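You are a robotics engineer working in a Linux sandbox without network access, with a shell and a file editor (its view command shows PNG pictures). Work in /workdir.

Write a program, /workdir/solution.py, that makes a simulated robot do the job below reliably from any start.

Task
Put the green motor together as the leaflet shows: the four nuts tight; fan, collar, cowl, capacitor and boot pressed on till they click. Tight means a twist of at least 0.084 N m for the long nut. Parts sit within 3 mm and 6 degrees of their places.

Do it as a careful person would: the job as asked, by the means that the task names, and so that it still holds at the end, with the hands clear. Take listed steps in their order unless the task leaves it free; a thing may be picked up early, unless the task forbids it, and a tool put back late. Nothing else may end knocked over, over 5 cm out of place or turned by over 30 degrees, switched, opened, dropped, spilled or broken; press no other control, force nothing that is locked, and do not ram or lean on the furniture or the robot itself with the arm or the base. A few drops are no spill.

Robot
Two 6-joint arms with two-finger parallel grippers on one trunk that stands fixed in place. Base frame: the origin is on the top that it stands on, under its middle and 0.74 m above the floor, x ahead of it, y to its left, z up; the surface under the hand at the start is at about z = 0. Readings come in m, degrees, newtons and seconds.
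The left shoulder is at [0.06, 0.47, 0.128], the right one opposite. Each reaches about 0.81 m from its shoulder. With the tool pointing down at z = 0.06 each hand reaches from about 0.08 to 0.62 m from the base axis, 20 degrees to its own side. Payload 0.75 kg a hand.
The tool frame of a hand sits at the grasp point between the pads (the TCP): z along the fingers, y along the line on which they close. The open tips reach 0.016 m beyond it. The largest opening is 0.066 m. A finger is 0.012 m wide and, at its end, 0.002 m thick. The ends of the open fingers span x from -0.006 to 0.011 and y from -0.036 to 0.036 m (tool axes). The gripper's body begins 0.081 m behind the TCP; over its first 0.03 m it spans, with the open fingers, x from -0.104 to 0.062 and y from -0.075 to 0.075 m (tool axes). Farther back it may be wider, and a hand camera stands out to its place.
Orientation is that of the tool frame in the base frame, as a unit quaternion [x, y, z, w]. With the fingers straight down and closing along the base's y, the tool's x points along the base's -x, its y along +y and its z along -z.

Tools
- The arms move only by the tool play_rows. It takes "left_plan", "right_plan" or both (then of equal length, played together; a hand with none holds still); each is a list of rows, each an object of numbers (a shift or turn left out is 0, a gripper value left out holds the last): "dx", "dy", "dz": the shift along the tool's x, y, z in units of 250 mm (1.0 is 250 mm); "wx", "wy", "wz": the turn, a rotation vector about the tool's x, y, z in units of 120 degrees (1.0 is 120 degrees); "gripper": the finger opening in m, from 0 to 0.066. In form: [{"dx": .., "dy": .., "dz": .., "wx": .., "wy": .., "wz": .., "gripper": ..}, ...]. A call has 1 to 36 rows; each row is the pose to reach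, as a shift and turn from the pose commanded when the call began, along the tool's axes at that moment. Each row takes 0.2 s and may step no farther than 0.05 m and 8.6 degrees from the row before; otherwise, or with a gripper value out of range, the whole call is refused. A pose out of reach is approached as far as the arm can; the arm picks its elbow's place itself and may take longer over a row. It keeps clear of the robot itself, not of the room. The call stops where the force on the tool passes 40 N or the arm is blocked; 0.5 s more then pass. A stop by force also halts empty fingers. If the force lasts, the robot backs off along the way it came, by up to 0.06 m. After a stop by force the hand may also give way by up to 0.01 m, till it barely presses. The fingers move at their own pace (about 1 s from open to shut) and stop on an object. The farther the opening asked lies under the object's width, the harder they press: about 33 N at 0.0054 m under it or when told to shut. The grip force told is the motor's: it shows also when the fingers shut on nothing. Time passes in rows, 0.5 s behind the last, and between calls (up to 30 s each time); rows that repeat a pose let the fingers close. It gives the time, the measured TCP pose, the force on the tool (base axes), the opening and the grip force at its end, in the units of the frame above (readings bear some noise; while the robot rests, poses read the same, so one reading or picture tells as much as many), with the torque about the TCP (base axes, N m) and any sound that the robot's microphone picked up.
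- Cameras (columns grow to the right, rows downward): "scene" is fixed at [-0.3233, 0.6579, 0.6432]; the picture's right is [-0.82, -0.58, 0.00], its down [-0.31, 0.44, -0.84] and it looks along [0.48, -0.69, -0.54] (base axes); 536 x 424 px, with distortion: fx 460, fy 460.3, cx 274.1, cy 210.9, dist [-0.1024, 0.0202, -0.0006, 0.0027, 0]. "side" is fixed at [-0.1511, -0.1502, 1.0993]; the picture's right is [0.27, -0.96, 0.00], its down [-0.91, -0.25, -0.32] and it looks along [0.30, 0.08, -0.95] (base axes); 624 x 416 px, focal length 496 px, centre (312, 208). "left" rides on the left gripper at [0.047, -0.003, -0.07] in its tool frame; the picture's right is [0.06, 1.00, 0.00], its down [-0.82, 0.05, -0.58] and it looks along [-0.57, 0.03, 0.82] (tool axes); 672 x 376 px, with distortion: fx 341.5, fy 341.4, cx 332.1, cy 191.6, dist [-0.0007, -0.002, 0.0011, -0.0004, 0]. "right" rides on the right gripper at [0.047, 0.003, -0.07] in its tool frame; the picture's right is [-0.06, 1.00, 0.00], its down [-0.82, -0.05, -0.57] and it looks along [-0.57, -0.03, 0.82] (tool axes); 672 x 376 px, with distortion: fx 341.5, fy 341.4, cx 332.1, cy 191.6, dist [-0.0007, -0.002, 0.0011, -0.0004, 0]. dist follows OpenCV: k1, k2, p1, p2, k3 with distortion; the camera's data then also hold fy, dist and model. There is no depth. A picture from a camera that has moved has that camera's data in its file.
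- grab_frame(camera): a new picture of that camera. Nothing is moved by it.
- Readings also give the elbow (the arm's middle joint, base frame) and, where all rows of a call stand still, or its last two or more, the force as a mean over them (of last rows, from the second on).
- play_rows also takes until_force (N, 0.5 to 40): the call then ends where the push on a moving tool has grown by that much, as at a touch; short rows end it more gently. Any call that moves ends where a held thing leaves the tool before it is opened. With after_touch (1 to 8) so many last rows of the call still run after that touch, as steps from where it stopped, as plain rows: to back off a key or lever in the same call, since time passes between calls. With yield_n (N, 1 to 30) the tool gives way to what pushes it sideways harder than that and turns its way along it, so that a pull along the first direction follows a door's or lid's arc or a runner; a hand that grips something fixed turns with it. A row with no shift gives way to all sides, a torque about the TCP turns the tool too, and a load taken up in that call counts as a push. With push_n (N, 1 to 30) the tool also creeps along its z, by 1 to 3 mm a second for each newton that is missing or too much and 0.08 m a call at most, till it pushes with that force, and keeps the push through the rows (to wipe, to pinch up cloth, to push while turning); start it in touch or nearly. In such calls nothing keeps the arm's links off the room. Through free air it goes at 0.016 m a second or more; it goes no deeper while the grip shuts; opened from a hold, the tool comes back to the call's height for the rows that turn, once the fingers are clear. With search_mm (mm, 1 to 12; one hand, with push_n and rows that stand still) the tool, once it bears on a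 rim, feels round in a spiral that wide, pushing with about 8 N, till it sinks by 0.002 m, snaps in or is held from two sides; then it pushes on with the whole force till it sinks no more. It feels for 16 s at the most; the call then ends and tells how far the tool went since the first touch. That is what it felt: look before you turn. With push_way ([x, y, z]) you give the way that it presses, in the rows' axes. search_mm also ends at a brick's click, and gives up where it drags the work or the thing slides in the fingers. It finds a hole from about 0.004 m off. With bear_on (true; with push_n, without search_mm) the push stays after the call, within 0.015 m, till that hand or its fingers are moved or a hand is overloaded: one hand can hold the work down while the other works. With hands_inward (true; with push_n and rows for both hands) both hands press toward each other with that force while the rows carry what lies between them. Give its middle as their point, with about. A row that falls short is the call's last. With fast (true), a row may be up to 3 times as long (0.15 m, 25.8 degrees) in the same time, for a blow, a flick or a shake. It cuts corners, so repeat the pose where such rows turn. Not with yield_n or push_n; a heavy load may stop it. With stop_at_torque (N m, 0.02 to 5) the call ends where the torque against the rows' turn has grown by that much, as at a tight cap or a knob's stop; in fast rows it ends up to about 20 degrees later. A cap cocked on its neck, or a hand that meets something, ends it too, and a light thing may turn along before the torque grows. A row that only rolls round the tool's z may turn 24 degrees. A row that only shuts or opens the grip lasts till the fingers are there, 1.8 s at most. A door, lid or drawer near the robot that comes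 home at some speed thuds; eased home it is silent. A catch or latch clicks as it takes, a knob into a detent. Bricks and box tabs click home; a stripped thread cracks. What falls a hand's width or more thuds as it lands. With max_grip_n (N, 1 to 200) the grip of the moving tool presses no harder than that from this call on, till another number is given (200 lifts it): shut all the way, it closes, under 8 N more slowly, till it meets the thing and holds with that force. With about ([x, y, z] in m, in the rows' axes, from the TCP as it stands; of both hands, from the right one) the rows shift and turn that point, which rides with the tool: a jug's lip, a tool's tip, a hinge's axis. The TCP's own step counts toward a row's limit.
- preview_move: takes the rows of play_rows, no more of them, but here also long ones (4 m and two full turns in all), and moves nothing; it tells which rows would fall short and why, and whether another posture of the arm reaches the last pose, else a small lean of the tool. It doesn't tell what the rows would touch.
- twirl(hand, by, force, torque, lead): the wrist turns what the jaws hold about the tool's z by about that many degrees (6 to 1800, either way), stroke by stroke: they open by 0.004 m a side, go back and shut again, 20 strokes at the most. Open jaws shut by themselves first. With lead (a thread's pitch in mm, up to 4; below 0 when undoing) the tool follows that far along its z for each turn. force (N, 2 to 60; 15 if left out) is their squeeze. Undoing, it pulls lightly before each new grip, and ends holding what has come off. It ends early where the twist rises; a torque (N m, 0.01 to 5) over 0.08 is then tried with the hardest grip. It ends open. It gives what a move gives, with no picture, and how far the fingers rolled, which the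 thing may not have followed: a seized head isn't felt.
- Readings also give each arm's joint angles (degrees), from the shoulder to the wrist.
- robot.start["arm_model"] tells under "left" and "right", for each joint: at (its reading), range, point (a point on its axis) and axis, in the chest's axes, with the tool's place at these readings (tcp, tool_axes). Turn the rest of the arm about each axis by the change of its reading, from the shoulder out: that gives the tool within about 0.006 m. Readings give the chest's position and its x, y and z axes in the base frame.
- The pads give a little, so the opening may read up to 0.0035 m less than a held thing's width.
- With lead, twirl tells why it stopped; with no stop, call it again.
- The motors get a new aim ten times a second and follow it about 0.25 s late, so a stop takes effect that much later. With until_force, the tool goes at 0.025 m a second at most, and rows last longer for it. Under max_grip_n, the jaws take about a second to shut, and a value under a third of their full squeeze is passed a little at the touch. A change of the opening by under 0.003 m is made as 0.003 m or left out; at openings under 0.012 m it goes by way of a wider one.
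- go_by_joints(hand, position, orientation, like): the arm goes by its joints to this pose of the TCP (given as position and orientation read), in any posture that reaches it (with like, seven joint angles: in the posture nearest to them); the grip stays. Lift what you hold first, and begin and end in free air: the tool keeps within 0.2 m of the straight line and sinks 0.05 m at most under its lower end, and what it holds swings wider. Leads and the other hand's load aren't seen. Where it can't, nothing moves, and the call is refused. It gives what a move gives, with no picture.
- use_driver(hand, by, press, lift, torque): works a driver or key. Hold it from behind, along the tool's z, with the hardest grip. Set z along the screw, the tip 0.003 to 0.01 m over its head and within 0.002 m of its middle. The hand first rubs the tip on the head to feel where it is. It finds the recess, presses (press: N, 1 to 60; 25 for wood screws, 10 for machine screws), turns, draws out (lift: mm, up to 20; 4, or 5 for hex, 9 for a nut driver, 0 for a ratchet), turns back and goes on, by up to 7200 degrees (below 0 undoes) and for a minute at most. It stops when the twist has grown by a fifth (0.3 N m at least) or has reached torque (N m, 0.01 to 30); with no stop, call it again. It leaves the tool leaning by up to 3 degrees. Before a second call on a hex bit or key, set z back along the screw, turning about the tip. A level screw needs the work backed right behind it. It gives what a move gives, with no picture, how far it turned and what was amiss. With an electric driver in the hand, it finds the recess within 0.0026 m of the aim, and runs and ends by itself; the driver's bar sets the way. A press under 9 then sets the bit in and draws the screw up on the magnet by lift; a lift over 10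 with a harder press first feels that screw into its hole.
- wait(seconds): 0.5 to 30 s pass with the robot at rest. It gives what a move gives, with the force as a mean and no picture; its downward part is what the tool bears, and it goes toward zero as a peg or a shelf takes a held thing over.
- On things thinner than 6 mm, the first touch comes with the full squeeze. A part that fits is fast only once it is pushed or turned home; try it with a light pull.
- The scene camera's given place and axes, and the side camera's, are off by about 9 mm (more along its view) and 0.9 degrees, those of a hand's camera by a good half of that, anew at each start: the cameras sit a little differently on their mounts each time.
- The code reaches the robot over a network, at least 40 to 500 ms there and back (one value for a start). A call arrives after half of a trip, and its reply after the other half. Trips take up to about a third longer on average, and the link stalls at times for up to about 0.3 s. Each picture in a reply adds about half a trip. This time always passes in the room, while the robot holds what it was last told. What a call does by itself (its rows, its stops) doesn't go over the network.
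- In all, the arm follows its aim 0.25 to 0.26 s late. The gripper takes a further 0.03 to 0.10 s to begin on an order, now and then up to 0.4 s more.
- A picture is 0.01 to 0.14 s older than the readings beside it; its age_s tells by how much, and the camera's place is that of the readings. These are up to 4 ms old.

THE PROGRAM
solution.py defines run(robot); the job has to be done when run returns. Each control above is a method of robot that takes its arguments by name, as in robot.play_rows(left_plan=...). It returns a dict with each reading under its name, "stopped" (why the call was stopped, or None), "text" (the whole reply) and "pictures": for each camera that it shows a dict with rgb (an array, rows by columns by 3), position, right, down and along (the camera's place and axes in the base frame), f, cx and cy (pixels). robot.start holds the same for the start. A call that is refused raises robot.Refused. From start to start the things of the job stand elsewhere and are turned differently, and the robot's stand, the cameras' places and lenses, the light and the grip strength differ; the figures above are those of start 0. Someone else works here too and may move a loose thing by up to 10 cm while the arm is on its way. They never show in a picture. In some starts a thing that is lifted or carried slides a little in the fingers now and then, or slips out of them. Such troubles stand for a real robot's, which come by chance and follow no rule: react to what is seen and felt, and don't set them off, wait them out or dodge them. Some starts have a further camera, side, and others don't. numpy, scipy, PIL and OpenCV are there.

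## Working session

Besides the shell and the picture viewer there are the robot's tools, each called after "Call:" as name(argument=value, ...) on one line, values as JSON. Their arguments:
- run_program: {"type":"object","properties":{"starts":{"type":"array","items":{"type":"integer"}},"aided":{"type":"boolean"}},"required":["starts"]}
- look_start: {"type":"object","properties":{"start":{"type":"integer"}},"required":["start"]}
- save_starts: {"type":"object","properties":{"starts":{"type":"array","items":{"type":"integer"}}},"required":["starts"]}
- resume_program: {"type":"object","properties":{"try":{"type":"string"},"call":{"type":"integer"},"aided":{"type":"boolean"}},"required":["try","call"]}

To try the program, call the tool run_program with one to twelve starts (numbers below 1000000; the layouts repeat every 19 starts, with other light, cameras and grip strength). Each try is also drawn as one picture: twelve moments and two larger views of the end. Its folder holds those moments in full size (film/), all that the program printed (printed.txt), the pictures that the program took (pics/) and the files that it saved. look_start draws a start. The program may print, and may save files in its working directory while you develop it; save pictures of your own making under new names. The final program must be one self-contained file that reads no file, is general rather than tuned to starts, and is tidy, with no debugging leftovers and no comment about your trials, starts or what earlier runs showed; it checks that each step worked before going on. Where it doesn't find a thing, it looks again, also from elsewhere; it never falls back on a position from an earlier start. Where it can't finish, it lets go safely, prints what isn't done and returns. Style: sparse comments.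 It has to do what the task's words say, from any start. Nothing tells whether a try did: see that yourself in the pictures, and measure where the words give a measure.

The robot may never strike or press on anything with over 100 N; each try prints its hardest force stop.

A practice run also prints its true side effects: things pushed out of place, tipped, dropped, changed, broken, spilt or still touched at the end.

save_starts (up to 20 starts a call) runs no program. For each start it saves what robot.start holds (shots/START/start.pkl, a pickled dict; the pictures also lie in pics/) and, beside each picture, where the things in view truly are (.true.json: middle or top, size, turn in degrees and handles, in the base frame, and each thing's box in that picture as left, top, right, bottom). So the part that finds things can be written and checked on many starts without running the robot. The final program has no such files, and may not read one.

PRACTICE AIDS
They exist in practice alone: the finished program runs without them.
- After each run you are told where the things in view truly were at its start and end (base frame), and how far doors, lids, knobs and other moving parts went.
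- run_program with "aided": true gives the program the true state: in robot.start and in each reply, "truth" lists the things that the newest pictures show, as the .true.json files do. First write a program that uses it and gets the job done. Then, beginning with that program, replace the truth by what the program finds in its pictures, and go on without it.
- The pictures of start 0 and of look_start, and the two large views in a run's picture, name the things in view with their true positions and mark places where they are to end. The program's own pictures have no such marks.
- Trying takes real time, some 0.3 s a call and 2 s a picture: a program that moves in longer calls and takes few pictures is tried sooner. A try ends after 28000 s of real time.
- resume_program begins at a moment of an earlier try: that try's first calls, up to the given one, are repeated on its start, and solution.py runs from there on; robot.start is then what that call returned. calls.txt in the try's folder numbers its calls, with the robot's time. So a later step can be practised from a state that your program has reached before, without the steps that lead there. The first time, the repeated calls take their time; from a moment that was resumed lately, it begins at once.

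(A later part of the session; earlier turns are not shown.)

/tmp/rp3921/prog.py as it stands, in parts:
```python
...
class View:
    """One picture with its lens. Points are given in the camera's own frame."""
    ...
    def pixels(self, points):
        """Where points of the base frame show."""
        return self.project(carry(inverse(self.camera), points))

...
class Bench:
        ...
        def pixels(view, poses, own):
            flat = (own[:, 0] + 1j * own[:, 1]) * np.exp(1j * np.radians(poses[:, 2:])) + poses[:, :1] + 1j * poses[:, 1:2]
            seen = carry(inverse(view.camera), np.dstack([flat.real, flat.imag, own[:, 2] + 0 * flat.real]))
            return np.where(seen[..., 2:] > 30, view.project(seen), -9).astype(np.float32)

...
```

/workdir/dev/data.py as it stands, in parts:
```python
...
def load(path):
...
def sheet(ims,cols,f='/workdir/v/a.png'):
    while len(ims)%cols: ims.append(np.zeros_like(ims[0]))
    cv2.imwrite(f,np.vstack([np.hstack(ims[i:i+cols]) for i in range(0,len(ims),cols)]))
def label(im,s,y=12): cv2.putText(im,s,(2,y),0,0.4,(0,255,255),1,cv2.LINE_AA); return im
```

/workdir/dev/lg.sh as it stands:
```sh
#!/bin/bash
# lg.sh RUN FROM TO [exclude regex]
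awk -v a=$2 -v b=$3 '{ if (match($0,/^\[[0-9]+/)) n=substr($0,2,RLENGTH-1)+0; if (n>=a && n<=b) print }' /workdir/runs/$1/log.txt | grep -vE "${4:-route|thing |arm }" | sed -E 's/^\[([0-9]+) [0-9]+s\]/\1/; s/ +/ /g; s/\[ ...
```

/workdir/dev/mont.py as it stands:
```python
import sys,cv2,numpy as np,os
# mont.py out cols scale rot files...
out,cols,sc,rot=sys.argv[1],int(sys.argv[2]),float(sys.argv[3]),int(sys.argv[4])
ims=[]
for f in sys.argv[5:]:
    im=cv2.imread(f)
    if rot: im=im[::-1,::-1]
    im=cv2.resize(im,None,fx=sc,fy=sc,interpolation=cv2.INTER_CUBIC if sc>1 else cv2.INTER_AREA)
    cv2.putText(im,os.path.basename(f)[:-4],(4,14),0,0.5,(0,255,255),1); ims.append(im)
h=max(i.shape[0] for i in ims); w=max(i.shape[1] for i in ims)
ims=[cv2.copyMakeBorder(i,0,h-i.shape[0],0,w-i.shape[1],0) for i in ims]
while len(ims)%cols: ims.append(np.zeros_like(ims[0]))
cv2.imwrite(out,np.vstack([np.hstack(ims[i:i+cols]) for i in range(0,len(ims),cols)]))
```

```bash
cd /workdir; grep -nE "=====|TROUBLE|found|dismiss|seek|beaten|plan" runs/022_start29/log.txt | awk '/capacitor/||f{f=1;print}' | tail -70 | cut -c1-170
```

```text
43:[26 48s] found spacer  [ -11.37 -230.81    0.  ] -0.02 0.9 0.99
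46:[26 48s] seek ['nut'] left [ 72.3  330.63 215.  ] 322.47
48:[28 72s] found nut  [ -5.51 161.11   0.  ] 6.41 0.85 1.0
49:[28 72s] beaten nut 0.92
50:[28 72s] found nut  [ 29.16 114.11   0.  ] 0.88 0.84 1.0
51:[28 72s] found nut  [ -4.81 255.39   0.  ] -5.09 0.82 1.0
74:[28 72s] ===== rotor cpu 29 real 263
75:[28 72s] plan rotor right 1.39 [224.85 109.32   8.27] tilt 21.92 [74.16 35.13 57.62 -0.7  65.33  4.52]
98:[46 102s] ===== gate rotor cpu 32 real 336
111:[56 121s] ===== slinger cpu 35 real 380
112:[56 121s] plan slinger right 4.91 [165.83  96.81   0.03] tilt 10.0 [ 82.78  52.59  46.4  -10.06  79.77  83.88]
157:[97 170s] ===== gate slinger cpu 39 real 494
168:[105 182s] ===== bearing cpu 42 real 527
176:[231 233s] plan bearing left 5.08 [103.91  42.45  -0.  ] tilt 20.02 [ 81.32  14.79 115.77  11.61  30.78 -26.44]
211:[261 269s] ===== gate bearing cpu 63 real 748
221:[269 280s] ===== end shield cpu 64 real 784
222:[276 280s] plan end shield left 4.44 [213.67 272.74  -0.05] tilt 20.0 [ 53.18 -17.09 152.41  -3.09  24.75   6.38]
246:[295 311s] ===== gate end shield cpu 68 real 865
258:[301 318s] ===== gate end shield cpu 69 real 895
268:[309 328s] ===== nut cpu 71 real 931
269:[309 328s] plan nut left 4.2 [138.12 145.58  -0.11] tilt 0.11 [ 76.52   8.86 121.2   -0.03  50.05 -16.2 ]
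291:[326 352s] ===== gate nut cpu 74 real 998
296:[328 354s] ===== screw cpu 75 real 1006
322:[371 460s] ===== nut cpu 76 real 1302
341:[452 502s] plan nut right 5.77 [329.73 -28.54  -0.  ] tilt 0.02 [ 58.62  39.04  70.68   0.01  70.3  -50.79]
364:[469 530s] ===== gate nut cpu 85 real 1505
370:[471 533s] ===== screw cpu 85 real 1514
397:[514 646s] ===== nut cpu 87 real 1876
400:[573 654s] plan nut left 4.05 [ -4.83 253.2    0.01] tilt 0.01 [106.64  -8.63 143.39   0.01  45.24   7.76]
434:[600 700s] ===== gate nut cpu 91 real 2026
441:[602 701s] ===== screw cpu 91 real 2032
470:[646 809s] ===== nut cpu 92 real 2322
487:[695 842s] plan nut right 5.22 [330.19  15.53  -0.  ] tilt 0.01 [60.91 47.94 54.08 -0.   77.99 -0.09]
521:[721 876s] ===== gate nut cpu 99 real 2493
529:[723 878s] ===== screw cpu 99 real 2499
558:[766 992s] ===== dust seal cpu 100 real 2813
559:[781 992s] plan dust seal right 4.38 [  39.7  -111.5    -0.23] tilt 9.87 [ 96.57   9.19 122.1   -9.27  41.31  45.2 ]
585:[804 1027s] ===== gate dust seal cpu 104 real 2901
596:[812 1038s] ===== spacer cpu 106 real 2950
601:[822 1051s] plan spacer right 3.18 [ -10.45 -233.35   -0.17] tilt 0.03 [106.63  -3.76 139.17   0.03  44.6   -3.35]
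615:[832 1065s] TROUBLE the spacer has slipped out of the fingers 
617:[836 1068s] ===== spacer cpu 109 real 3011
618:[842 1068s] plan spacer right 3.18 [  -9.99 -236.15   -0.  ] tilt 0.02 [106.74  -4.28 139.73   0.    44.53  -3.39]
640:[859 1091s] ===== gate spacer cpu 112 real 3068
654:[867 1102s] ===== fan cpu 114 real 3110
655:[870 1102s] plan fan right 1.8 [ 211.15 -245.94   -0.09] tilt 0.06 [ 55.89  -1.64 133.68   0.07  47.99   5.19]
680:[890 1131s] ===== gate fan cpu 119 real 3187
694:[898 1142s] ===== press fan cpu 121 real 3231
712:[918 1168s] ===== collar cpu 124 real 3295
713:[994 1168s] plan collar right 4.78 [   0.99 -325.01    0.07] tilt 9.99 [111.77 -12.8  149.5    0.35  53.28   1.35]
762:[1026 1217s] ===== gate collar cpu 130 real 3426
779:[1035 1234s] ===== press collar cpu 134 real 3475
796:[1054 1266s] ===== cowl cpu 136 real 3600
799:[1057 1274s] plan cowl right 0.46 [ 301.18 -398.76   -0.16] tilt 0.1 [ 16.37 -10.81 133.31   0.06  57.58   1.28]
809:[1065 1287s] TROUBLE the cowl has slipped out of the fingers 
811:[1069 1292s] ===== cowl cpu 139 real 3655
812:[1071 1292s] plan cowl right 0.45 [ 303.04 -398.69   -0.01] tilt 0.03 [ 16.31 -10.54 133.     0.01  57.56   0.91]
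852:[1090 1319s] ===== gate cowl cpu 145 real 3738
876:[1096 1328s] ===== gate cowl cpu 149 real 3773
889:[1103 1337s] ===== press cowl cpu 151 real 3816
907:[1122 1362s] ===== capacitor cpu 155 real 3923
908:[1122 1362s] plan capacitor right 1.55 [ 119.78 -189.32    0.32] tilt 9.81 [ 73.56  -7.56 133.88   8.91  46.63 -45.27]
910:[1124 1369s] beaten capacitor 0.61
911:[1124 1369s] found capacitor  [ 119.81 -192.25    0.  ] -0.06 0.86 1.0
913:[1126 1391s] dismissed capacitor [ 120.08 -192.18   28.  ]
919:[1130 1400s] TROUBLE the fingers missed the capacitor 
920:[1130 1400s] ===== capacitor cpu 180 real 4028
921:[1130 1400s] TROUBLE the capacitor was not found 
922:[1130 1400s] ===== capacitor cpu 180 real 4028
923:[1130 1400s] TROUBLE the capacitor was not found 
```

```bash
cd /workdir; bash dev/lg.sh 022_start29 1122 1131 xxxx 260; python dev/mont.py v/a.png 2 0.55 0 runs/022_start29/o/112[2-9].jpg; ls runs/022_start29/o | tail -5
```

```text
1122 view 1122 right cowl 0.69/0.8/0.5 | block 0.91/0.9/1.0
1122 along cowl 0.7 114.15 0.69 114.32
1122 checked cowl 0.69 0.47 [0. 0. -0.28 0. -0. 59.83]
1122 truth black fan cowl [190, -70, 149] z [0.115, 0.183] yaw -31.0 tilt 0 
1122 ===== capacitor cpu 155 real 3923
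1122 plan capacitor right 1.55 [119.78 -189.32 0.32] tilt 9.81 [73.56 -7.56 133.88 8.91 46.63 -45.27]
1122 route 103.03 70 0 18 [30.0, (27.05984878540039)]
1124 beaten capacitor 0.61
1124 found capacitor [119.81 -192.25 0.] -0.06 0.86 1.0
1124 view 1124 right ousing 0.83/0.3/0.0 | acitor 0.36/1.0/1.0 | cup 0.51/0.5/0.0 X0
1126 dismissed capacitor [120.08 -192.18 28.]
1126 view 1126 right ousing 0.82/0.2/0.0 | acitor 0.01/1.0/0.0 X0 | cup 0.48/0.4/0.0 X0
1127 settle 0 [-0.05 -0.42 -0.18 -0.11 -0.02 -0.22]
1128 view 1128 right ousing 0.85/0.2/0.0
1128 settle 0 [-0.19 -0.6 -0.23 -0.15 0.02 -0.24]
1129 closed capacitor 0.0 24.9 [11.39 0.47 57.49]
1130 TROUBLE the fingers missed the capacitor 
1130 ===== capacitor cpu 180 real 4028
1130 TROUBLE the capacitor was not found 
1130 ===== capacitor cpu 180 real 4028
1130 TROUBLE the capacitor was not found 
1130 route 86.39 0 0 18 [(17.61265209074783), 30.0]
1131 END cpu 180 real 4038
902.jpg
907.jpg
918.jpg
996.jpg
998.jpg
```

View /workdir/v/a.png

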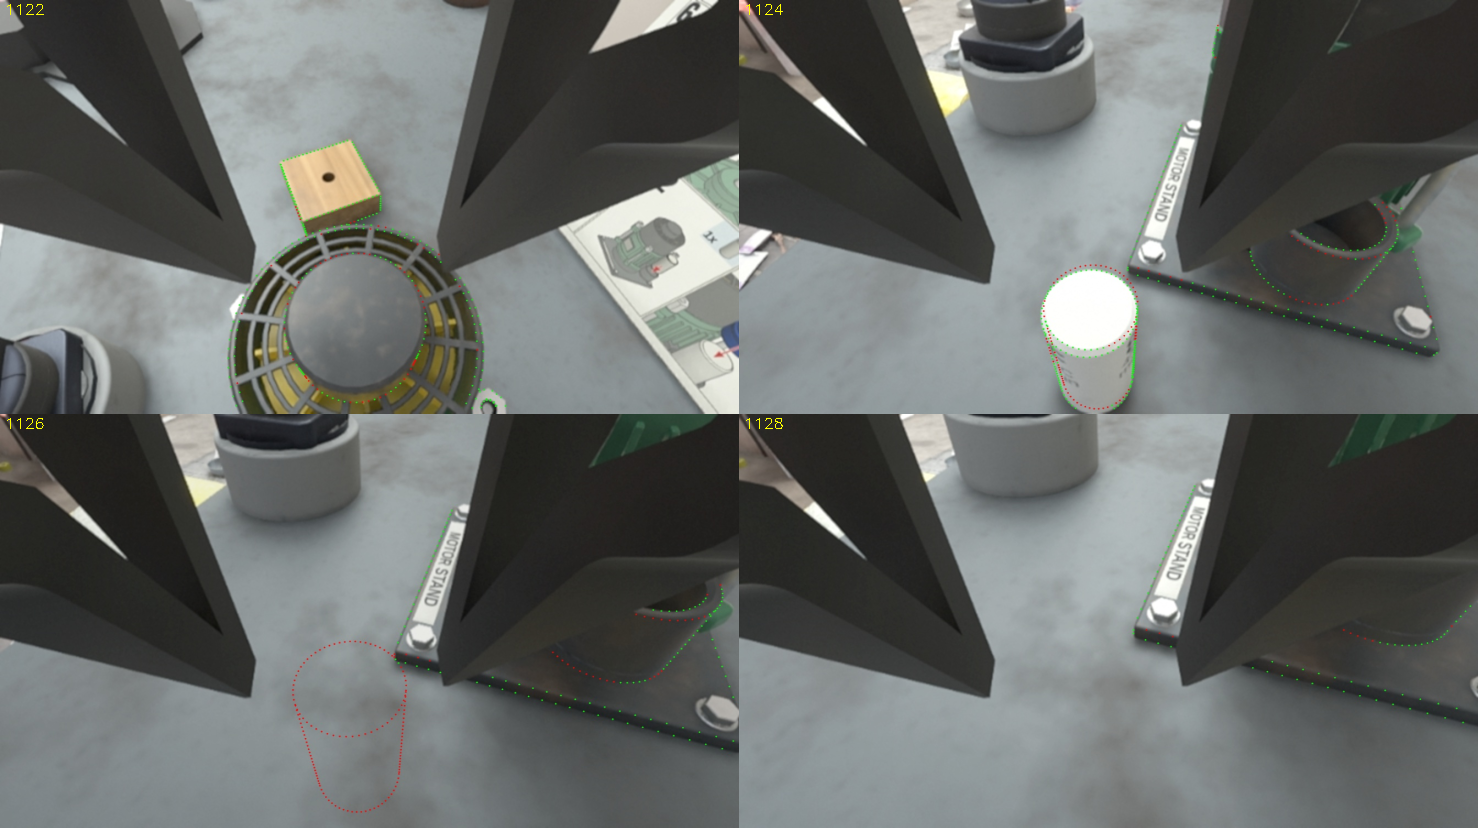

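```bash
cd /workdir; bash dev/lg.sh 022_start34 1495 1545 'xxxx|settle' 200 | head -60; ls runs/022_start34/film | tail -4
```

```text
1495 view 1495 right cowl 0.77/0.8/1.0 | acitor 0.92/0.9/1.0
1497 view 1497 right cowl 0.74/0.8/1.0 | acitor 0.90/0.7/1.0
1499 view 1499 right cowl 0.70/0.9/1.0 | acitor 0.89/0.4/0.0
1500 closed cowl 43.0 32.5 [3.85 0.57 72.15]
1502 feel cowl 0.5 0.61 0.64 [1.99 0.63 0.66 0.14 -0.42 0.]
1502 feel cowl 1.2 0.63 0.63 [1.96 0.58 0.67 0.07 -0.32 0.04]
1502 feel cowl 3.5 0.63 0.63 [1.96 0.58 0.67 0.07 -0.32 0.06]
1502 feel cowl 2 0.63 0.63 [1.97 0.6 0.67 0.09 -0.33 0.02]
1502 feel cowl 1 0.62 0.63 [1.97 0.6 0.71 0.07 -0.32 0.01]
1502 view 1502 right acitor 0.90/0.8/1.0
1502 deliver 0.03 50 [72.76 12.91 66.87 -0.08 100.41 3.6]
1502 route 297.85 0 0 18 [30.0, (9.40447014781914)]
1503 reply play_rows {'stopped': 'stopped in row 11 (right hand): the held thing left the tool; the commanded pose is now the measured one', 'heard': 'thud'}
1503 stopped right stopped in row 11 (right hand): the held thing left the tool; the commanded pose is now the measured one []
1503 TROUBLE the cowl has slipped out of the fingers 
1507 view 1507 right ousing 0.78/0.2/0.0 | cowl 0.01/0.6/0.0 X0 | acitor 0.87/0.4/1.0
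1507 ===== cowl cpu 127 real 4458
1507 seek ['cowl'] right [266.83 -296.25 215.] 2373.18
1507 route 215.0 0 0 18 [30.0, 30.0]
1509 view 1509 right ousing 0.90/0.2/0.0 | cowl 0.02/0.9/0.0 X0 | acitor 0.91/1.0/1.0 | cup 0.75/1.0/0.0
1509 seek ['cowl'] right [304.7 -355.69 215.] 1288.47
1509 route 215.0 0 0 18 [30.0, 30.0]
1511 view 1511 right ousing 0.89/0.2/0.0 | cowl 0.01/1.0/0.0 X0 | acitor 0.87/1.0/1.0 s15 | boot 0.82/0.7/1.0 s9
1511 seek ['cowl'] right [363.61 -328.22 215.] 743.79
1511 route 214.43 0 0 18 [30.0, 30.0]
1513 view 1513 right cowl 0.01/0.8/0.0 X0 | boot 0.82/0.4/1.0
1513 seek ['cowl'] right [140.3 -355.12 215.] 449.28
1513 route 215.0 0 0 18 [30.0, 30.0]
1515 view 1515 right ousing 0.86/0.2/0.0 | cowl 0.05/0.3/0.0 X0 | acitor 0.88/1.0/1.0 | cup 0.86/1.0/0.0 | boot 0.92/1.0/1.0
1515 seek ['cowl'] left [130.11 277.56 215.] 373.53
1515 route 215.0 0 0 18 [30.0, 30.0]
1517 view 1517 left block 0.95/0.4/1.0
1517 seek ['cowl'] right [130.11 -277.16 215.] 333.2
1517 route 214.14 0 0 18 [30.0, 30.0]
1519 view 1519 right ousing 0.86/0.2/0.0 s12 | acitor 0.93/1.0/1.0 s14
1519 seek ['cowl'] right [363.61 -328.22 215.] 279.76
1519 route 215.0 0 0 18 [30.0, 30.0]
1521 view 1521 right cowl 0.02/1.0/0.0 X0 | acitor 0.81/0.4/0.0
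1521 seek ['cowl'] left [177.58 302.27 215.] 255.47
1521 route 215.0 0 0 18 [30.0, 30.0]
1523 view 1523 left block 0.91/0.7/1.0
1523 seek ['cowl'] left [13.11 204.3 215.] 211.93
1523 route 213.84 0 0 18 [30.0, 30.0]
1525 view 1525 left 
1525 seek ['cowl'] right [252.15 -195.38 215.] 203.65
1525 route 214.38 0 0 18 [30.0, 30.0]
1527 view 1527 right ousing 0.63/0.2/0.0 | shield 0.68/0.2/0.0 | cowl 0.03/0.5/0.0 X0 | acitor 0.90/1.0/1.0 | cup 0.86/0.3/0.0 | boot 0.93/1.0/1.0 | nut 0.70/0.9/1.0
1527 seek ['cowl'] right [13.11 -203.9 215.] 198.04
1527 route 215.0 0 0 18 [30.0, 30.0]
1529 view 1529 right ousing 0.91/0.2/0.0
1529 seek ['cowl'] right [245.79 -383.16 215.] 131.24
1529 route 214.77 0 0 18 [30.0, 30.0]
1531 view 1531 right cowl 0.03/0.7/0.0 X0 | boot 0.97/1.0/1.0
1531 seek ['cowl'] left [1.83 140.29 215.] 119.78
1531 route 215.0 0 0 18 [30.0, 30.0]
1533 view 1533 left ousing 0.70/0.4/0.0 | block 0.87/0.8/1.0
1533 seek ['cowl'] right [422.52 -300.75 215.] 100.08
1533 route 215.0 0 0 18 [30.0, 30.0]
1535 view 1535 right cowl 0.01/0.3/0.0 X0
1535 seek ['cowl'] left [289.43 142.54 215.] 93.86
08_1098s.png
09_1355s.png
10_1583s.png
11_1889s.png
```

View /workdir/runs/022_start34/film.png

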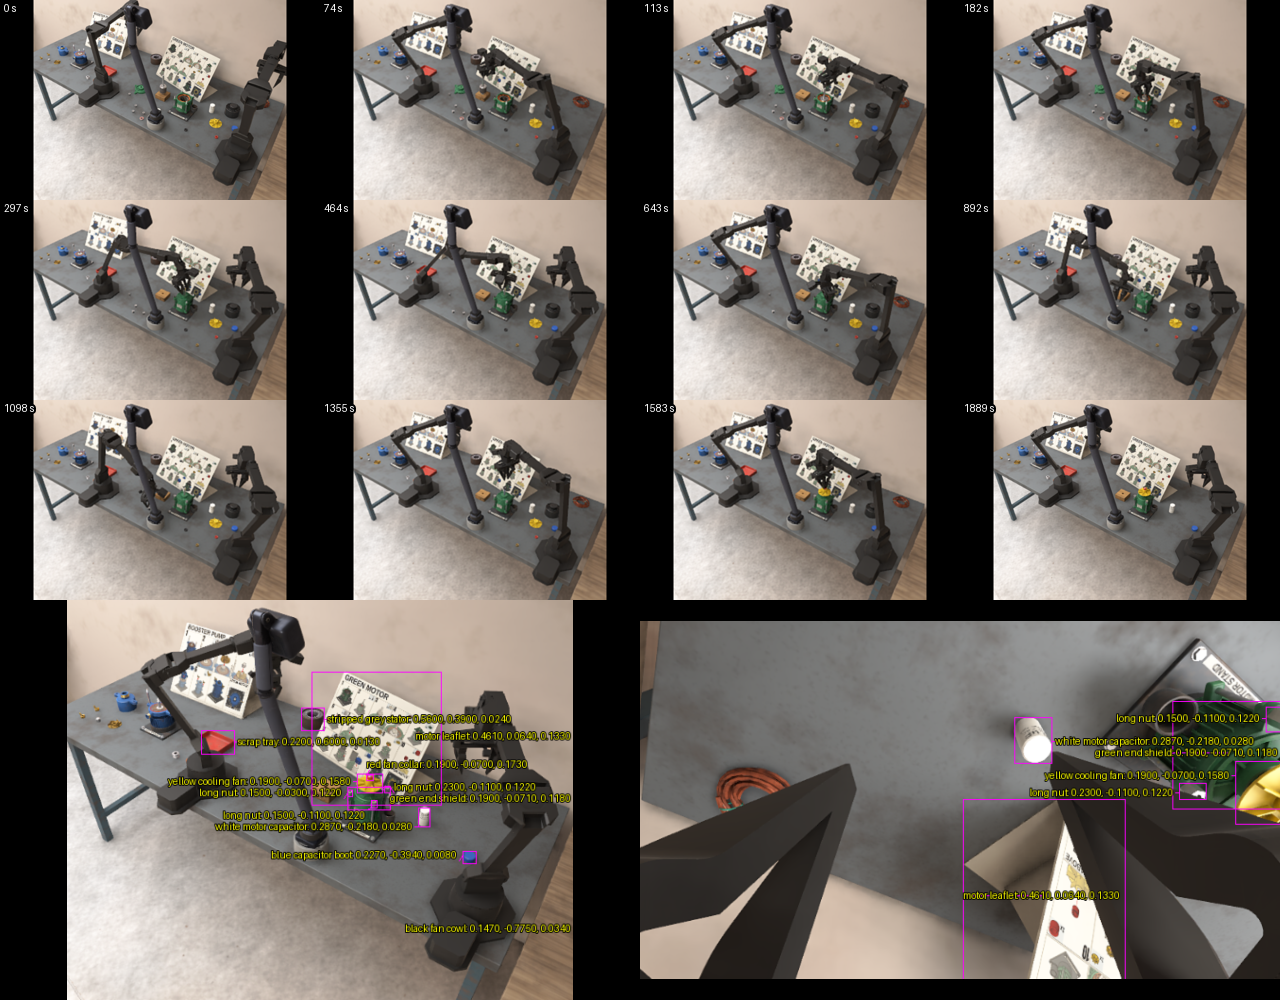

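```bash
cd /workdir; cat dev/calls.py; bash dev/lg.sh 022_start29 1057 1069 'settle' 200; bash dev/lg.sh 022_start31 697 745 'settle|view' 200;  python dev/calls.py 022_start31 702 706; python dev/calls.py 022_start34 1500 1504
```

```text
"""calls.py RUN A B: requests and replies."""
import sys,pickle,numpy as np
np.set_printoptions(precision=1,suppress=True,linewidth=200)
run,a,b=sys.argv[1],int(sys.argv[2]),int(sys.argv[3]); sys.path.insert(0,'/workdir/dev'); from replay import stream; f=stream(run); next(f)
import re
first=int(re.match(r'\[(\d+)',open(f'/workdir/runs/{run}/log.txt').readline()).group(1)) if 'state' in open(f'/workdir/runs/{run}/solution.py').read().split('OPTS=')[1].split('\n')[0] else 0
for i in range(first+1,b+1):
    n,k,d=next(f)
    if i<a: continue
    side=next((s for s in('left','right') if s+'_plan' in k),k.get('hand',k.get('camera')))
    rows=k.get(f'{side}_plan'); s=''
    if rows: r=rows[-1]; s='%d rows last %s g%s'%(len(rows),np.array([r[c] for c in('dx','dy','dz','wx','wy','wz')])*np.repeat([250,120],3),r.get('gripper'))
    if isinstance(d,dict) and f'{side}_position' in d: s+=' -> p%s q%s F%s w%.1f %s'%(1000*np.array(d[side+'_position']),np.delete(d[side+'_joint angles'],2),np.array(d[side+'_contact_force']),1000*d[side+'_grip_width'],(d['stopped'] or '')[:70])
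    print(i,n[:4],side[0],s)
1057 plan cowl right 0.46 [301.18 -398.76 -0.16] tilt 0.1 [16.37 -10.81 133.31 0.06 57.58 1.28]
1057 route 117.83 0 0 18 [30.0, 30.0]
1059 view 1059 right cowl 0.74/0.8/1.0
1061 view 1061 right cowl 0.72/0.8/1.0
1063 view 1063 right cowl 0.71/0.7/1.0
1064 closed cowl 43.2 32.9 [2.84 0.09 72.95]
1065 reply play_rows {'stopped': 'stopped in row 6 (right hand): the held thing left the tool; the commanded pose is now the measured one'}
1065 stopped right stopped in row 6 (right hand): the held thing left the tool; the commanded pose is now the measured one []
1065 TROUBLE the cowl has slipped out of the fingers 
1069 view 1069 right cowl 0.76/0.8/1.0
1069 ===== cowl cpu 139 real 3655
702 closed cowl 43.0 33.0 [11.95 0.4 72.49]
704 feel cowl 0.5 0.77 0.83 [0.06 0.39 0.55 0.07 -0.03 0.03]
704 deliver 0.01 50 [79.87 14.56 64.78 -0.38 91.09 0.27]
704 route 197.1 140 0 18 [30.0, (10.098905294811999)]
705 reply play_rows {'stopped': 'stopped in row 5 (right hand): the held thing left the tool; the commanded pose is now the measured one'}
705 stopped right stopped in row 5 (right hand): the held thing left the tool; the commanded pose is now the measured one []
705 TROUBLE the cowl has slipped out of the fingers 
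709 found cowl [348.9 -308.39 0.] 0.11 0.78 1.0
709 ===== cowl cpu 131 real 3552
709 route 128.41 0 0 18 [30.0, 30.0]
711 route 127.91 0 0 18 [30.0, 30.0]
713 plan cowl right 0.47 [348.94 -307.68 -0.05] tilt 9.89 [29.12 -2.88 125.26 0.51 47.73 -2.56]
713 route 117.65 0 0 18 [30.0, 30.0]
720 closed cowl 42.8 32.9 [13.24 -0.52 72.48]
722 feel cowl 0.5 0.76 0.75 [0.44 0.34 -0.3 0.01 -0.29 0.08]
722 deliver 0.01 50 [79.62 14.78 64.25 0.19 91.36 -0.39]
722 route 298.8 0 0 18 [30.0, (10.095230821990853)]
723 reply play_rows {'stopped': 'stopped in row 4 (right hand): the held thing left the tool; the commanded pose is now the measured one'}
723 stopped right stopped in row 4 (right hand): the held thing left the tool; the commanded pose is now the measured one []
723 TROUBLE the cowl has slipped out of the fingers 
727 ===== cowl cpu 134 real 3623
727 plan cowl right 0.48 [347.45 -307.3 -0.] tilt 10.01 [29.23 -3.16 125.6 0.69 47.57 -3.47]
727 route 117.68 0 0 18 [30.0, 30.0]
734 closed cowl 42.7 32.5 [12.9 0.36 72.51]
736 feel cowl 0.5 0.78 0.82 [0.7 0.54 0.62 0.09 -0.32 0.07]
736 deliver 0.02 50 [79.62 14.45 64.92 0.19 90.89 -1.25]
736 route 298.32 0 0 18 [30.0, (10.09530899608393)]
738 feel cowl 0.5 0.72 0.7 [0.08 0.12 -0. 0.11 -0.06 -0.03]
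741 feel cowl 0.5 0.73 0.63 [-0.06 0.01 -0.05 0.02 0.07 -0.02]
702 play r 1 rows last [0. 0. 0. 0. 0. 0.] g0.0 -> p[ 304.9 -268.4   73.3] q[ 40.7  -4.1 126.4  -2.6  50.4   3.6] F[0.3 0.5 6. ] w43.0 
703 play r 6 rows last [-10.9  -1.4 -44.7   0.   -1.9   0.2] gNone -> p[ 305.8 -268.8  108.3] q[ 40.5  -7.6 122.7  -2.3  57.4   3.4] F[-1.  -0.1 -2.5] w43.0 
704 grab r 
705 play r 24 rows last [ -45.6  286.1 -154.7   -6.4   -0.3  -41.3] gNone -> p[ 239.7 -324.4  162.2] q[ 40.6 -28.3 129.8  -1.9  70.7   3.1] F[1.8 1.5 1.3] w0.0 stopped in row 5 (right hand): the held thing left the tool; the comma
706 play r 1 rows last [0. 0. 0. 0. 0. 0.] g0.054 -> p[ 240.  -324.4  162.3] q[ 40.6 -28.3 129.9  -2.   70.6   3.1] F[2.1 0.6 0.2] w53.9 
1500 play r 1 rows last [0. 0. 0. 0. 0. 0.] g0.0 -> p[ 344.7 -322.9   72.3] q[ 26.9  -0.8 122.4   0.8  55.7   5.5] F[-1.3 -1.   2. ] w43.0 
1501 play r 6 rows last [ -7.9   1.7 -46.2  -0.3  -1.8  -0.1] gNone -> p[ 345.8 -321.6  108.9] q[ 26.9  -4.  118.3   0.9  62.9   5.5] F[-0.7  0.1 -2.9] w43.0 
1502 grab r 
1503 play r 27 rows last [  54.9  307.1 -151.2   -3.6    1.5  -48.3] gNone -> p[ 344.2 -307.5  300. ] q[29.2 -6.7 83.9  1.  99.8  5.7] F[0.6 0.  1.1] w0.0 stopped in row 11 (right hand): the held thing left the tool; the comm
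1504 play r 1 rows last [0. 0. 0. 0. 0. 0.] g0.054 -> p[ 344.2 -307.5  300. ] q[29.2 -6.7 83.9  1.  99.8  5.7] F[ 1.1 -0.5 -0.3] w54.1 
```

```bash
cd /workdir; python dev/mont.py v/a.png 3 0.4 0 runs/022_start34/o/{1499,1502,1507}.jpg runs/022_start31/o/{701,704,709}.jpg runs/022_start34/film/11_1889s.png runs/022_start34/film/10_1583s.png; ls runs/022_start31/o | grep '^7[012]'
```

```text
701.jpg
704.jpg
709.jpg
711.jpg
713.jpg
715.jpg
717.jpg
719.jpg
722.jpg
727.jpg
729.jpg
```

```bash
cd /workdir; bash dev/lg.sh 022_start30 505 530 'settle' 220; python dev/calls.py 022_start30 514 521; echo; bash dev/lg.sh 022_start30 222 236 'settle' 220;  echo; bash dev/lg.sh 022_start34 322 336 'settle' 220; echo;  bash dev/lg.sh 022_start27 695 708 'settle' 220
```

```text
506 view 506 right shield 0.71/0.5/1.0 | block 0.92/1.0/1.0 | t seal 0.45/1.0/0.9 X0 | nut 0.75/0.9/1.0 | nut 0.62/0.3/1.0
510 view 510 right shield 0.68/0.4/1.0 | block 0.90/1.0/1.0 | t seal 0.27/0.9/1.0 X0 | nut 0.71/0.6/1.0
518 reply play_rows {'stopped': 'stopped in row 20 (right hand): the force on the tool passed its limit at 42 N (the readings are from after the stop); the commanded pose is now the measured one'}
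518 stopped right stopped in row 20 (right hand): the force on the tool passed its limit at 42 N (the readings are from after the stop); the commanded pose is now the measured one []
519 TROUBLE the right hand was stopped on its way 
522 view 522 right shield 0.73/0.4/1.0 | block 0.93/0.5/1.0 | t seal 0.59/0.9/0.8 s9 | nut 0.75/0.9/1.0
522 ===== dust seal cpu 97 real 2866
523 view 523 right shield 0.74/0.4/1.0 | block 0.93/0.5/1.0 | t seal 0.62/0.9/0.8 | nut 0.74/0.9/1.0
523 along dust seal 0.8 173.03 0.62 174.73
523 checked dust seal 0.62 0.84 [0.11 0.13 45.53 0. -0. -152.25]
523 truth black dust seal [140, -19, 177] z [0.171, 0.184] yaw 160.0 tilt 12 
523 ===== press dust seal cpu 98 real 2870
523 route 223.78 0 0 18 [(23.83340835571289), 30.0]
525 view 525 right shield 0.72/0.5/1.0 | block 0.96/1.0/1.0 | t seal 0.70/0.9/0.8 | nut 0.74/0.9/1.0 | nut 0.78/0.8/1.0
527 view 527 right shield 0.70/0.5/1.0 | block 0.92/1.0/1.0 | t seal 0.65/0.9/0.8 | nut 0.77/0.9/1.0 | nut 0.62/0.3/1.0
530 view 530 right shield 0.73/0.4/1.0 | block 0.88/1.0/1.0 | t seal 0.53/0.9/0.9 X0 | nut 0.93/0.3/1.0 | nut 0.67/0.5/1.0
514 play r 1 rows last [-0.7 -0.4  5.8 -0.1  0.9  0.1] gNone -> p[129.6 -14.7 207.4] q[79.2 20.  66.7  5.  92.7  3. ] F[-0.4 -3.6 -1.2] w23.7 
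515 play r 1 rows last [  2.3   0.5 -11.7   0.1  -1.4  -0.3] gNone -> p[129.6 -15.2 208.6] q[79.2 19.9 66.7  4.9 92.8  3. ] F[-0.1  2.2 -0.8] w23.7 
516 play r 1 rows last [ 0.2 -0.1 -0.4  0.1 -0.  -0. ] gNone -> p[129.7 -15.8 209.5] q[79.2 19.8 66.6  4.9 93.   3. ] F[ 0.7  1.3 -1.6] w23.7 
517 play r 1 rows last [0. 0. 0. 0. 0. 0.] g0.0135 -> p[129.8 -15.8 209.8] q[79.1 19.8 66.6  4.9 93.   3. ] F[ 1.7  1.4 -0.9] w13.7 
518 play r 20 rows last [ 0.7 -2.6 62.   0.2  1.4  1. ] gNone -> p[130.8 -17.  201.2] q[79.2 16.6 73.1  4.4 85.9  3.5] F[-0.4 -3.2  1.9] w13.7 stopped in row 20 (right hand): the force on the tool passed its limit
519 go_b r  -> p[130.8 -17.4 201.3] q[79.2 16.6 73.1  4.4 86.   3.5] F[-1.  -1.8 -0.9] w13.7 
520 play r 6 rows last [ -3.5   2.  -22.3   0.    0.3  -0.4] gNone -> p[130.9 -16.5 226.6] q[79.2 17.  67.8  4.4 90.8  3.5] F[-0.8 -4.1 -2. ] w13.7 
521 go_b r  -> p[131.1 -16.7 226.9] q[79.2 17.  67.7  4.3 91.   3.5] F[-0.5 -0.4 -1. ] w13.7 

223 view 223 right block 0.95/0.4/1.0 | nut 0.75/1.0/1.0
226 view 226 right nut 0.72/1.0/1.0
227 closed nut 12.2 32.7 [1.08 -0.25 23.02]
229 feel nut 0.5 0.87 1.0 [0.09 0.71 0.63 0.82 -0.31 -0.58]
229 view 229 right 
229 deliver 3.54 30 [85.83 11.12 87.9 -0.67 81.66 -34.54]
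229 TROUBLE no free way for the right hand 
232 feel nut 0.5 0.92 1.0 [0.06 0.01 -0.03 -0.02 -0.25 -0.27]
232 view 232 right block 0.94/0.3/1.0
232 route 82.44 0 0 18 [(12.909660339355469), (25.07805633544922)]
232 set down 0 [270. 75.] 0.81 [69.27 57.2 36.31 -0.81 86.49 -101.53]
232 route 82.44 0 0 18 [(12.909660339355469), (25.07805633544922)]
234 feel nut 0.5 0.92 0.96 [0.04 0.11 -0.08 0.24 -0.17 -0.02]
234 view 234 right 

326 view 326 right nut 0.83/1.0/1.0 | nut 0.84/1.0/1.0
327 closed nut 12.2 32.8 [-0.3 -0.23 21.85]
329 feel nut 0.5 0.93 1.0 [-0.02 -1.56 -0.23 0.37 -0.12 0.44]
329 view 329 right nut 0.80/0.8/1.0 | nut 0.26/1.0/0.4 X0
329 deliver 3.61 30 [77.27 3.52 98.11 -0.31 78.8 -41.3]
329 TROUBLE no free way for the right hand 
332 feel nut 0.5 0.87 1.0 [-0.06 -0.25 0.44 0.11 0.06 0.11]
332 view 332 right nut 0.89/0.5/1.0 | nut 0.29/1.0/0.3 X0
333 route 81.63 0 0 10 [(5.559879302978516), (9.672348022460938)]
333 set down 0 [60. 105.] 0.63 [89.97 55.13 40.48 0.06 85.02 0.52]
333 route 81.63 0 0 10 [(5.559879302978516), (9.672348022460938)]
335 feel nut 0.5 0.81 0.84 [0.01 -0.16 0.28 -0.01 -0.04 0.26]
335 view 335 right 

695 push 14 169.11 [-1.53 -0.49 -4.78] [-0.3 1.7 16.7]
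696 push 20 168.72 [-1.22 -0.64 -5.18] [0.3 -0.7 19.5]
697 push 25 168.62 [-1.23 -0.65 -5.28] [-0.6 1.7 25.9]
698 push 29 168.5 [-1.22 -0.63 -5.4] [-0.1 1.1 26.1]
699 push 33 168.4 [-1.22 -0.67 -5.51] [-0.6 1.7 31.]
700 push 36 168.4 [-1.22 -0.58 -5.51] [0.1 -0.1 35.]
701 push 39 168.31 [-1.2 -0.58 -5.6] [0.1 0.9 37.]
702 reply play_rows {'stopped': 'stopped in row 4 (right hand): the force on the tool passed its limit at 42 N (the readings are from after the stop); the commanded pose is now the measured one'}
702 stopped right stopped in row 4 (right hand): the force on the tool passed its limit at 42 N (the readings are from after the stop); the commanded pose is now the measured one []
702 push 46 169.19 [-1.58 -0.46 -4.73] [-0.2 -1.6 5.2]
707 view 707 right fan 0.80/0.6/1.0 | block 0.91/1.0/1.0 | collar 0.78/0.6/1.0 | nut 0.76/1.0/1.0 | nut 0.71/0.8/1.0
707 checked collar 0.78 0.99 [0.06 -0.03 0.69 -0.53 -0.05 -20.46]
707 truth red fan collar [140, -20, 175] z [0.17, 0.179] yaw -110.0 tilt 0 
707 ===== press collar cpu 99 real 3449
707 route 239.08 0 0 18 [30.0, 30.0]
```

```bash
cd /workdir; bash dev/lg.sh 022_start30 470 520 'settle|route' 200; bash dev/lg.sh 022_start30 530 560 'settle|route|view' 200; bash dev/lg.sh 022_start27 675 696 'settle|route|view' 200;  bash dev/lg.sh 022_start27 708 735 'settle|route|view' 200
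```

```text
477 plan dust seal right 5.39 [-79.37 -71.18 -0.05] tilt 9.98 [114.29 20.1 105.3 -11.67 50.92 -108.1]
479 view 479 right fan 0.86/0.3/1.0 | t seal 0.65/1.0/1.0
481 view 481 right t seal 0.74/1.0/1.0 s10
483 view 483 right t seal 0.71/1.0/1.0
484 pinch 18.95 19.2 1.8
484 closed dust seal 19.2 1.8 [3.47 -0.89 19.31]
486 feel dust seal 0.5 0.57 1.0 [-0.32 -0.01 -1.21 0.07 -0.05 0.03]
486 feel dust seal 1.2 0.58 1.0 [-0.43 -0.11 -1.61 -0.04 0.15 -0.13]
486 feel dust seal 3.5 0.59 1.0 [-0.45 -0.11 -1.71 -0.17 0.15 0.19]
486 feel dust seal 2 0.6 1.0 [-0.24 0.14 -0.75 -1.25 -0.54 5.31]
486 feel dust seal 1 0.59 1.0 [-0.45 -0.11 -1.7 -0.23 0.17 0.12]
486 view 486 right fan 0.83/0.3/1.0
486 deliver 2.33 210 [80.75 29.65 50.22 0.04 110.01 1.31]
489 feel dust seal 0.5 0.56 1.0 [-0.04 -0.11 -0.34 0.31 -0.09 -0.06]
489 feel dust seal 1.2 0.56 1.0 [-0.08 -0.13 -0.44 0.38 0.01 -0.96]
489 feel dust seal 3.5 0.56 1.0 [-0.07 -0.12 -0.4 0.48 0.03 -1.45]
489 feel dust seal 2 0.57 1.0 [-0.09 -0.13 -0.45 0.44 0.08 -0.96]
489 feel dust seal 1 0.56 1.0 [-0.08 -0.13 -0.45 0.44 0.02 -0.54]
489 view 489 right rotor 0.96/0.3/0.0 | shield 0.71/0.5/1.0 | block 0.96/1.0/1.0 | nut 0.72/0.9/1.0
492 feel dust seal 0.5 0.6 1.0 [-0.04 -0.01 -0.12 -0.01 0.15 -0.05]
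492 feel dust seal 1.2 0.58 1.0 [-0.03 -0. -0.06 0.05 0.2 -0.68]
492 feel dust seal 3.5 0.58 1.0 [-0.04 -0.01 -0.1 0.03 0.22 -0.82]
492 feel dust seal 2 0.58 1.0 [-0.04 -0. -0.07 0.05 0.25 -0.53]
492 feel dust seal 1 0.58 1.0 [-0.03 -0.01 -0.1 0.07 0.2 -0.31]
492 view 492 right shield 0.68/0.5/1.0 | block 0.94/1.0/1.0 | nut 0.69/0.9/1.0
494 feel dust seal 0.5 0.6 1.0 [-0.02 -0. -0.02 0.08 0.07 -0.05]
494 feel dust seal 1.2 0.6 1.0 [-0.01 -0. -0.02 0.1 0.06 -0.42]
494 feel dust seal 3.5 0.58 1.0 [-0. 0. 0.02 0.13 0.05 -0.54]
494 feel dust seal 2 0.59 1.0 [-0.01 0.01 -0. 0.18 0.05 -0.28]
494 feel dust seal 1 0.59 1.0 [-0.01 0.01 -0. 0.16 0.06 -0.2]
494 view 494 right shield 0.68/0.5/1.0 | block 0.91/1.0/1.0 | nut 0.68/0.9/1.0
494 truth black dust seal [140, -21, 190] z [0.186, 0.195] yaw 154.0 tilt 1 
494 ===== gate dust seal cpu 90 real 2740
495 gate 179.0 foot 174.2 off [0.33 1.89 -0.2] [-0.5 -0.9 0.9]
496 feel dust seal 0.5 0.59 1.0 [0.1 0.17 -0.07 2.1 -1.63 -0.05]
496 feel dust seal 1.2 0.57 1.0 [0.26 0.31 0.26 3.09 -2.34 -0.78]
496 feel dust seal 3.5 0.57 1.0 [0.27 0.33 0.3 3.17 -2.38 -1.04]
496 feel dust seal 2 0.57 1.0 [0.27 0.34 0.31 3.25 -2.29 -1.02]
496 feel dust seal 1 0.58 1.0 [0.25 0.32 0.27 3.16 -2.27 -0.59]
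496 view 496 right shield 0.69/0.5/1.0 | block 0.92/1.0/1.0 | nut 0.69/0.7/1.0
496 truth black dust seal [140, -19, 181] z [0.176, 0.186] yaw 155.0 tilt 6 
497 near 135.2 [0.5 4.9 1.]
498 seat 125.91 [0.2 -1.9 0.4]
502 view 502 right shield 0.55/0.4/0.9 X0 | block 0.86/1.0/1.0 | t seal 0.08/0.6/0.2 X0 | nut 0.73/0.7/1.0 | nut 0.72/0.4/1.0
502 along dust seal 0.7 174.62 None 129.7
502 checked dust seal None None [0.13 0.14 48.12 0. -0. -151.94]
502 truth black dust seal [140, -19, 179] z [0.171, 0.187] yaw 159.0 tilt 20 
502 ===== press dust seal cpu 94 real 2786
504 view 504 right shield 0.69/0.5/1.0 s13 | block 0.95/1.0/1.0 | t seal 0.51/0.9/1.0 X0 | nut 0.75/0.9/1.0 | nut 0.73/0.8/1.0
506 view 506 right shield 0.71/0.5/1.0 | block 0.92/1.0/1.0 | t seal 0.45/1.0/0.9 X0 | nut 0.75/0.9/1.0 | nut 0.62/0.3/1.0
510 view 510 right shield 0.68/0.4/1.0 | block 0.90/1.0/1.0 | t seal 0.27/0.9/1.0 X0 | nut 0.71/0.6/1.0
518 reply play_rows {'stopped': 'stopped in row 20 (right hand): the force on the tool passed its limit at 42 N (the readings are from after the stop); the commanded pose is now the measured one'}
518 stopped right stopped in row 20 (right hand): the force on the tool passed its limit at 42 N (the readings are from after the stop); the commanded pose is now the measured one []
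519 TROUBLE the right hand was stopped on its way 
533 touch 128.91 13.7 [1.06 0.3 -50.21] [-0.5 -3.4 3.5]
534 push 14 128.83 [1.06 0.52 -50.29] [0.2 -0.3 17.2]
540 checked dust seal 0.76 0.97 [-0.06 0.26 0.17 -0.26 -0.16 -152.26]
540 truth black dust seal [140, -20, 134] z [0.13, 0.138] yaw 158.0 tilt 0 
540 ===== spacer cpu 101 real 2938
547 plan spacer right 3.28 [88.53 -237.23 -0.01] tilt 0.09 [82.99 -5.8 141.52 -0.02 44.37 2.61]
554 closed spacer 14.8 32.4 [3.32 -0.28 17.48]
556 feel spacer 0.5 0.9 1.0 [0.19 0.78 -0.2 0.18 -0.04 0.]
556 deliver 2.77 340 [80.54 19.93 65.69 0. 94.49 20.86]
558 feel spacer 0.5 0.77 0.97 [0.09 0.18 -0.35 -1.71 0.6 -0.01]
677 feel collar 0.5 0.82 0.97 [0. -0.04 0.02 0.14 0.03 0.]
679 truth red fan collar [140, -21, 189] z [0.184, 0.194] yaw -113.0 tilt 1 
679 ===== gate collar cpu 96 real 3309
680 gate 179.0 foot 172.39 off [0.07 0.07 -0.37] [-0.8 -3.3 -1.1]
681 feel collar 0.5 0.75 0.97 [0.03 0. -0.29 -1.8 -0.3 -0.01]
681 truth red fan collar [140, -20, 178] z [0.173, 0.183] yaw -114.0 tilt 3 
682 seat 169.46 [-1.4 0.5 3.3]
686 checked collar 0.79 1.0 [0.21 -0.01 0.63 -0.49 -0.28 -20.45]
686 truth red fan collar [140, -20, 175] z [0.17, 0.179] yaw -112.0 tilt 0 
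686 ===== press collar cpu 97 real 3339
694 touch 169.56 12.7 [-1.39 -0.61 -4.33] [0. -3.2 2.4]
695 push 14 169.11 [-1.53 -0.49 -4.78] [-0.3 1.7 16.7]
696 push 20 168.72 [-1.22 -0.64 -5.18] [0.3 -0.7 19.5]
721 touch 169.45 12.6 [-0.14 0.17 -4.42] [-0.6 -3.4 2.1]
722 push 14 169.26 [-0.05 0.24 -4.6] [-0.7 0.4 15.6]
723 push 20 169.1 [-0.07 -0.25 -4.75] [-0.9 -0.3 19.5]
724 reply play_rows {'heard': 'snap'}
724 push 25 168.19 [-0.17 -0.16 -5.66] [-0.4 2.2 23.2]
725 push 29 167.99 [-0.25 0.16 -5.87] [-0.1 2.8 31.8]
731 checked collar 0.78 1.0 [0.2 -0.18 -0.86 -0.26 -0.35 -20.49]
731 truth red fan collar [140, -20, 173] z [0.169, 0.178] yaw -110.0 tilt 0 
731 ===== cowl cpu 102 real 3552
734 plan cowl right 0.46 [281.93 -355.01 -0.12] tilt 0.14 [27.23 -11.12 133.61 0.16 57.53 2.61]
```

```bash
cd /workdir/dev; export OMP_NUM_THREADS=1 OPENBLAS_NUM_THREADS=1; ls ../shots | tr '\n' ' '; cat > e8.py <<'E'
from data import *
ims=[]
for st in sorted(os.listdir('/workdir/shots'),key=int):
    S=pickle.load(open(f'/workdir/shots/{st}/start.pkl','rb'))
    if 'side' not in S['pictures']: continue
    v=View(S['pictures']['side']); xs,ys=np.mgrid[750:-350:-4.0,1000:-1000:-4.0]
    px=v.pixels(np.dstack([xs,ys,0*xs])).astype(np.float32); im=cv2.remap(np.ascontiguousarray(v.rgb[...,::-1]),px,None,cv2.INTER_LINEAR)
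    ims.append(label(im,st))
print(len(ims)); sheet(ims[:9],3)
E
python e8.py
```

```text
0 1 10 11 12 13 14 15 16 17 18 2 3 4 5 6 7 8 9 19
```

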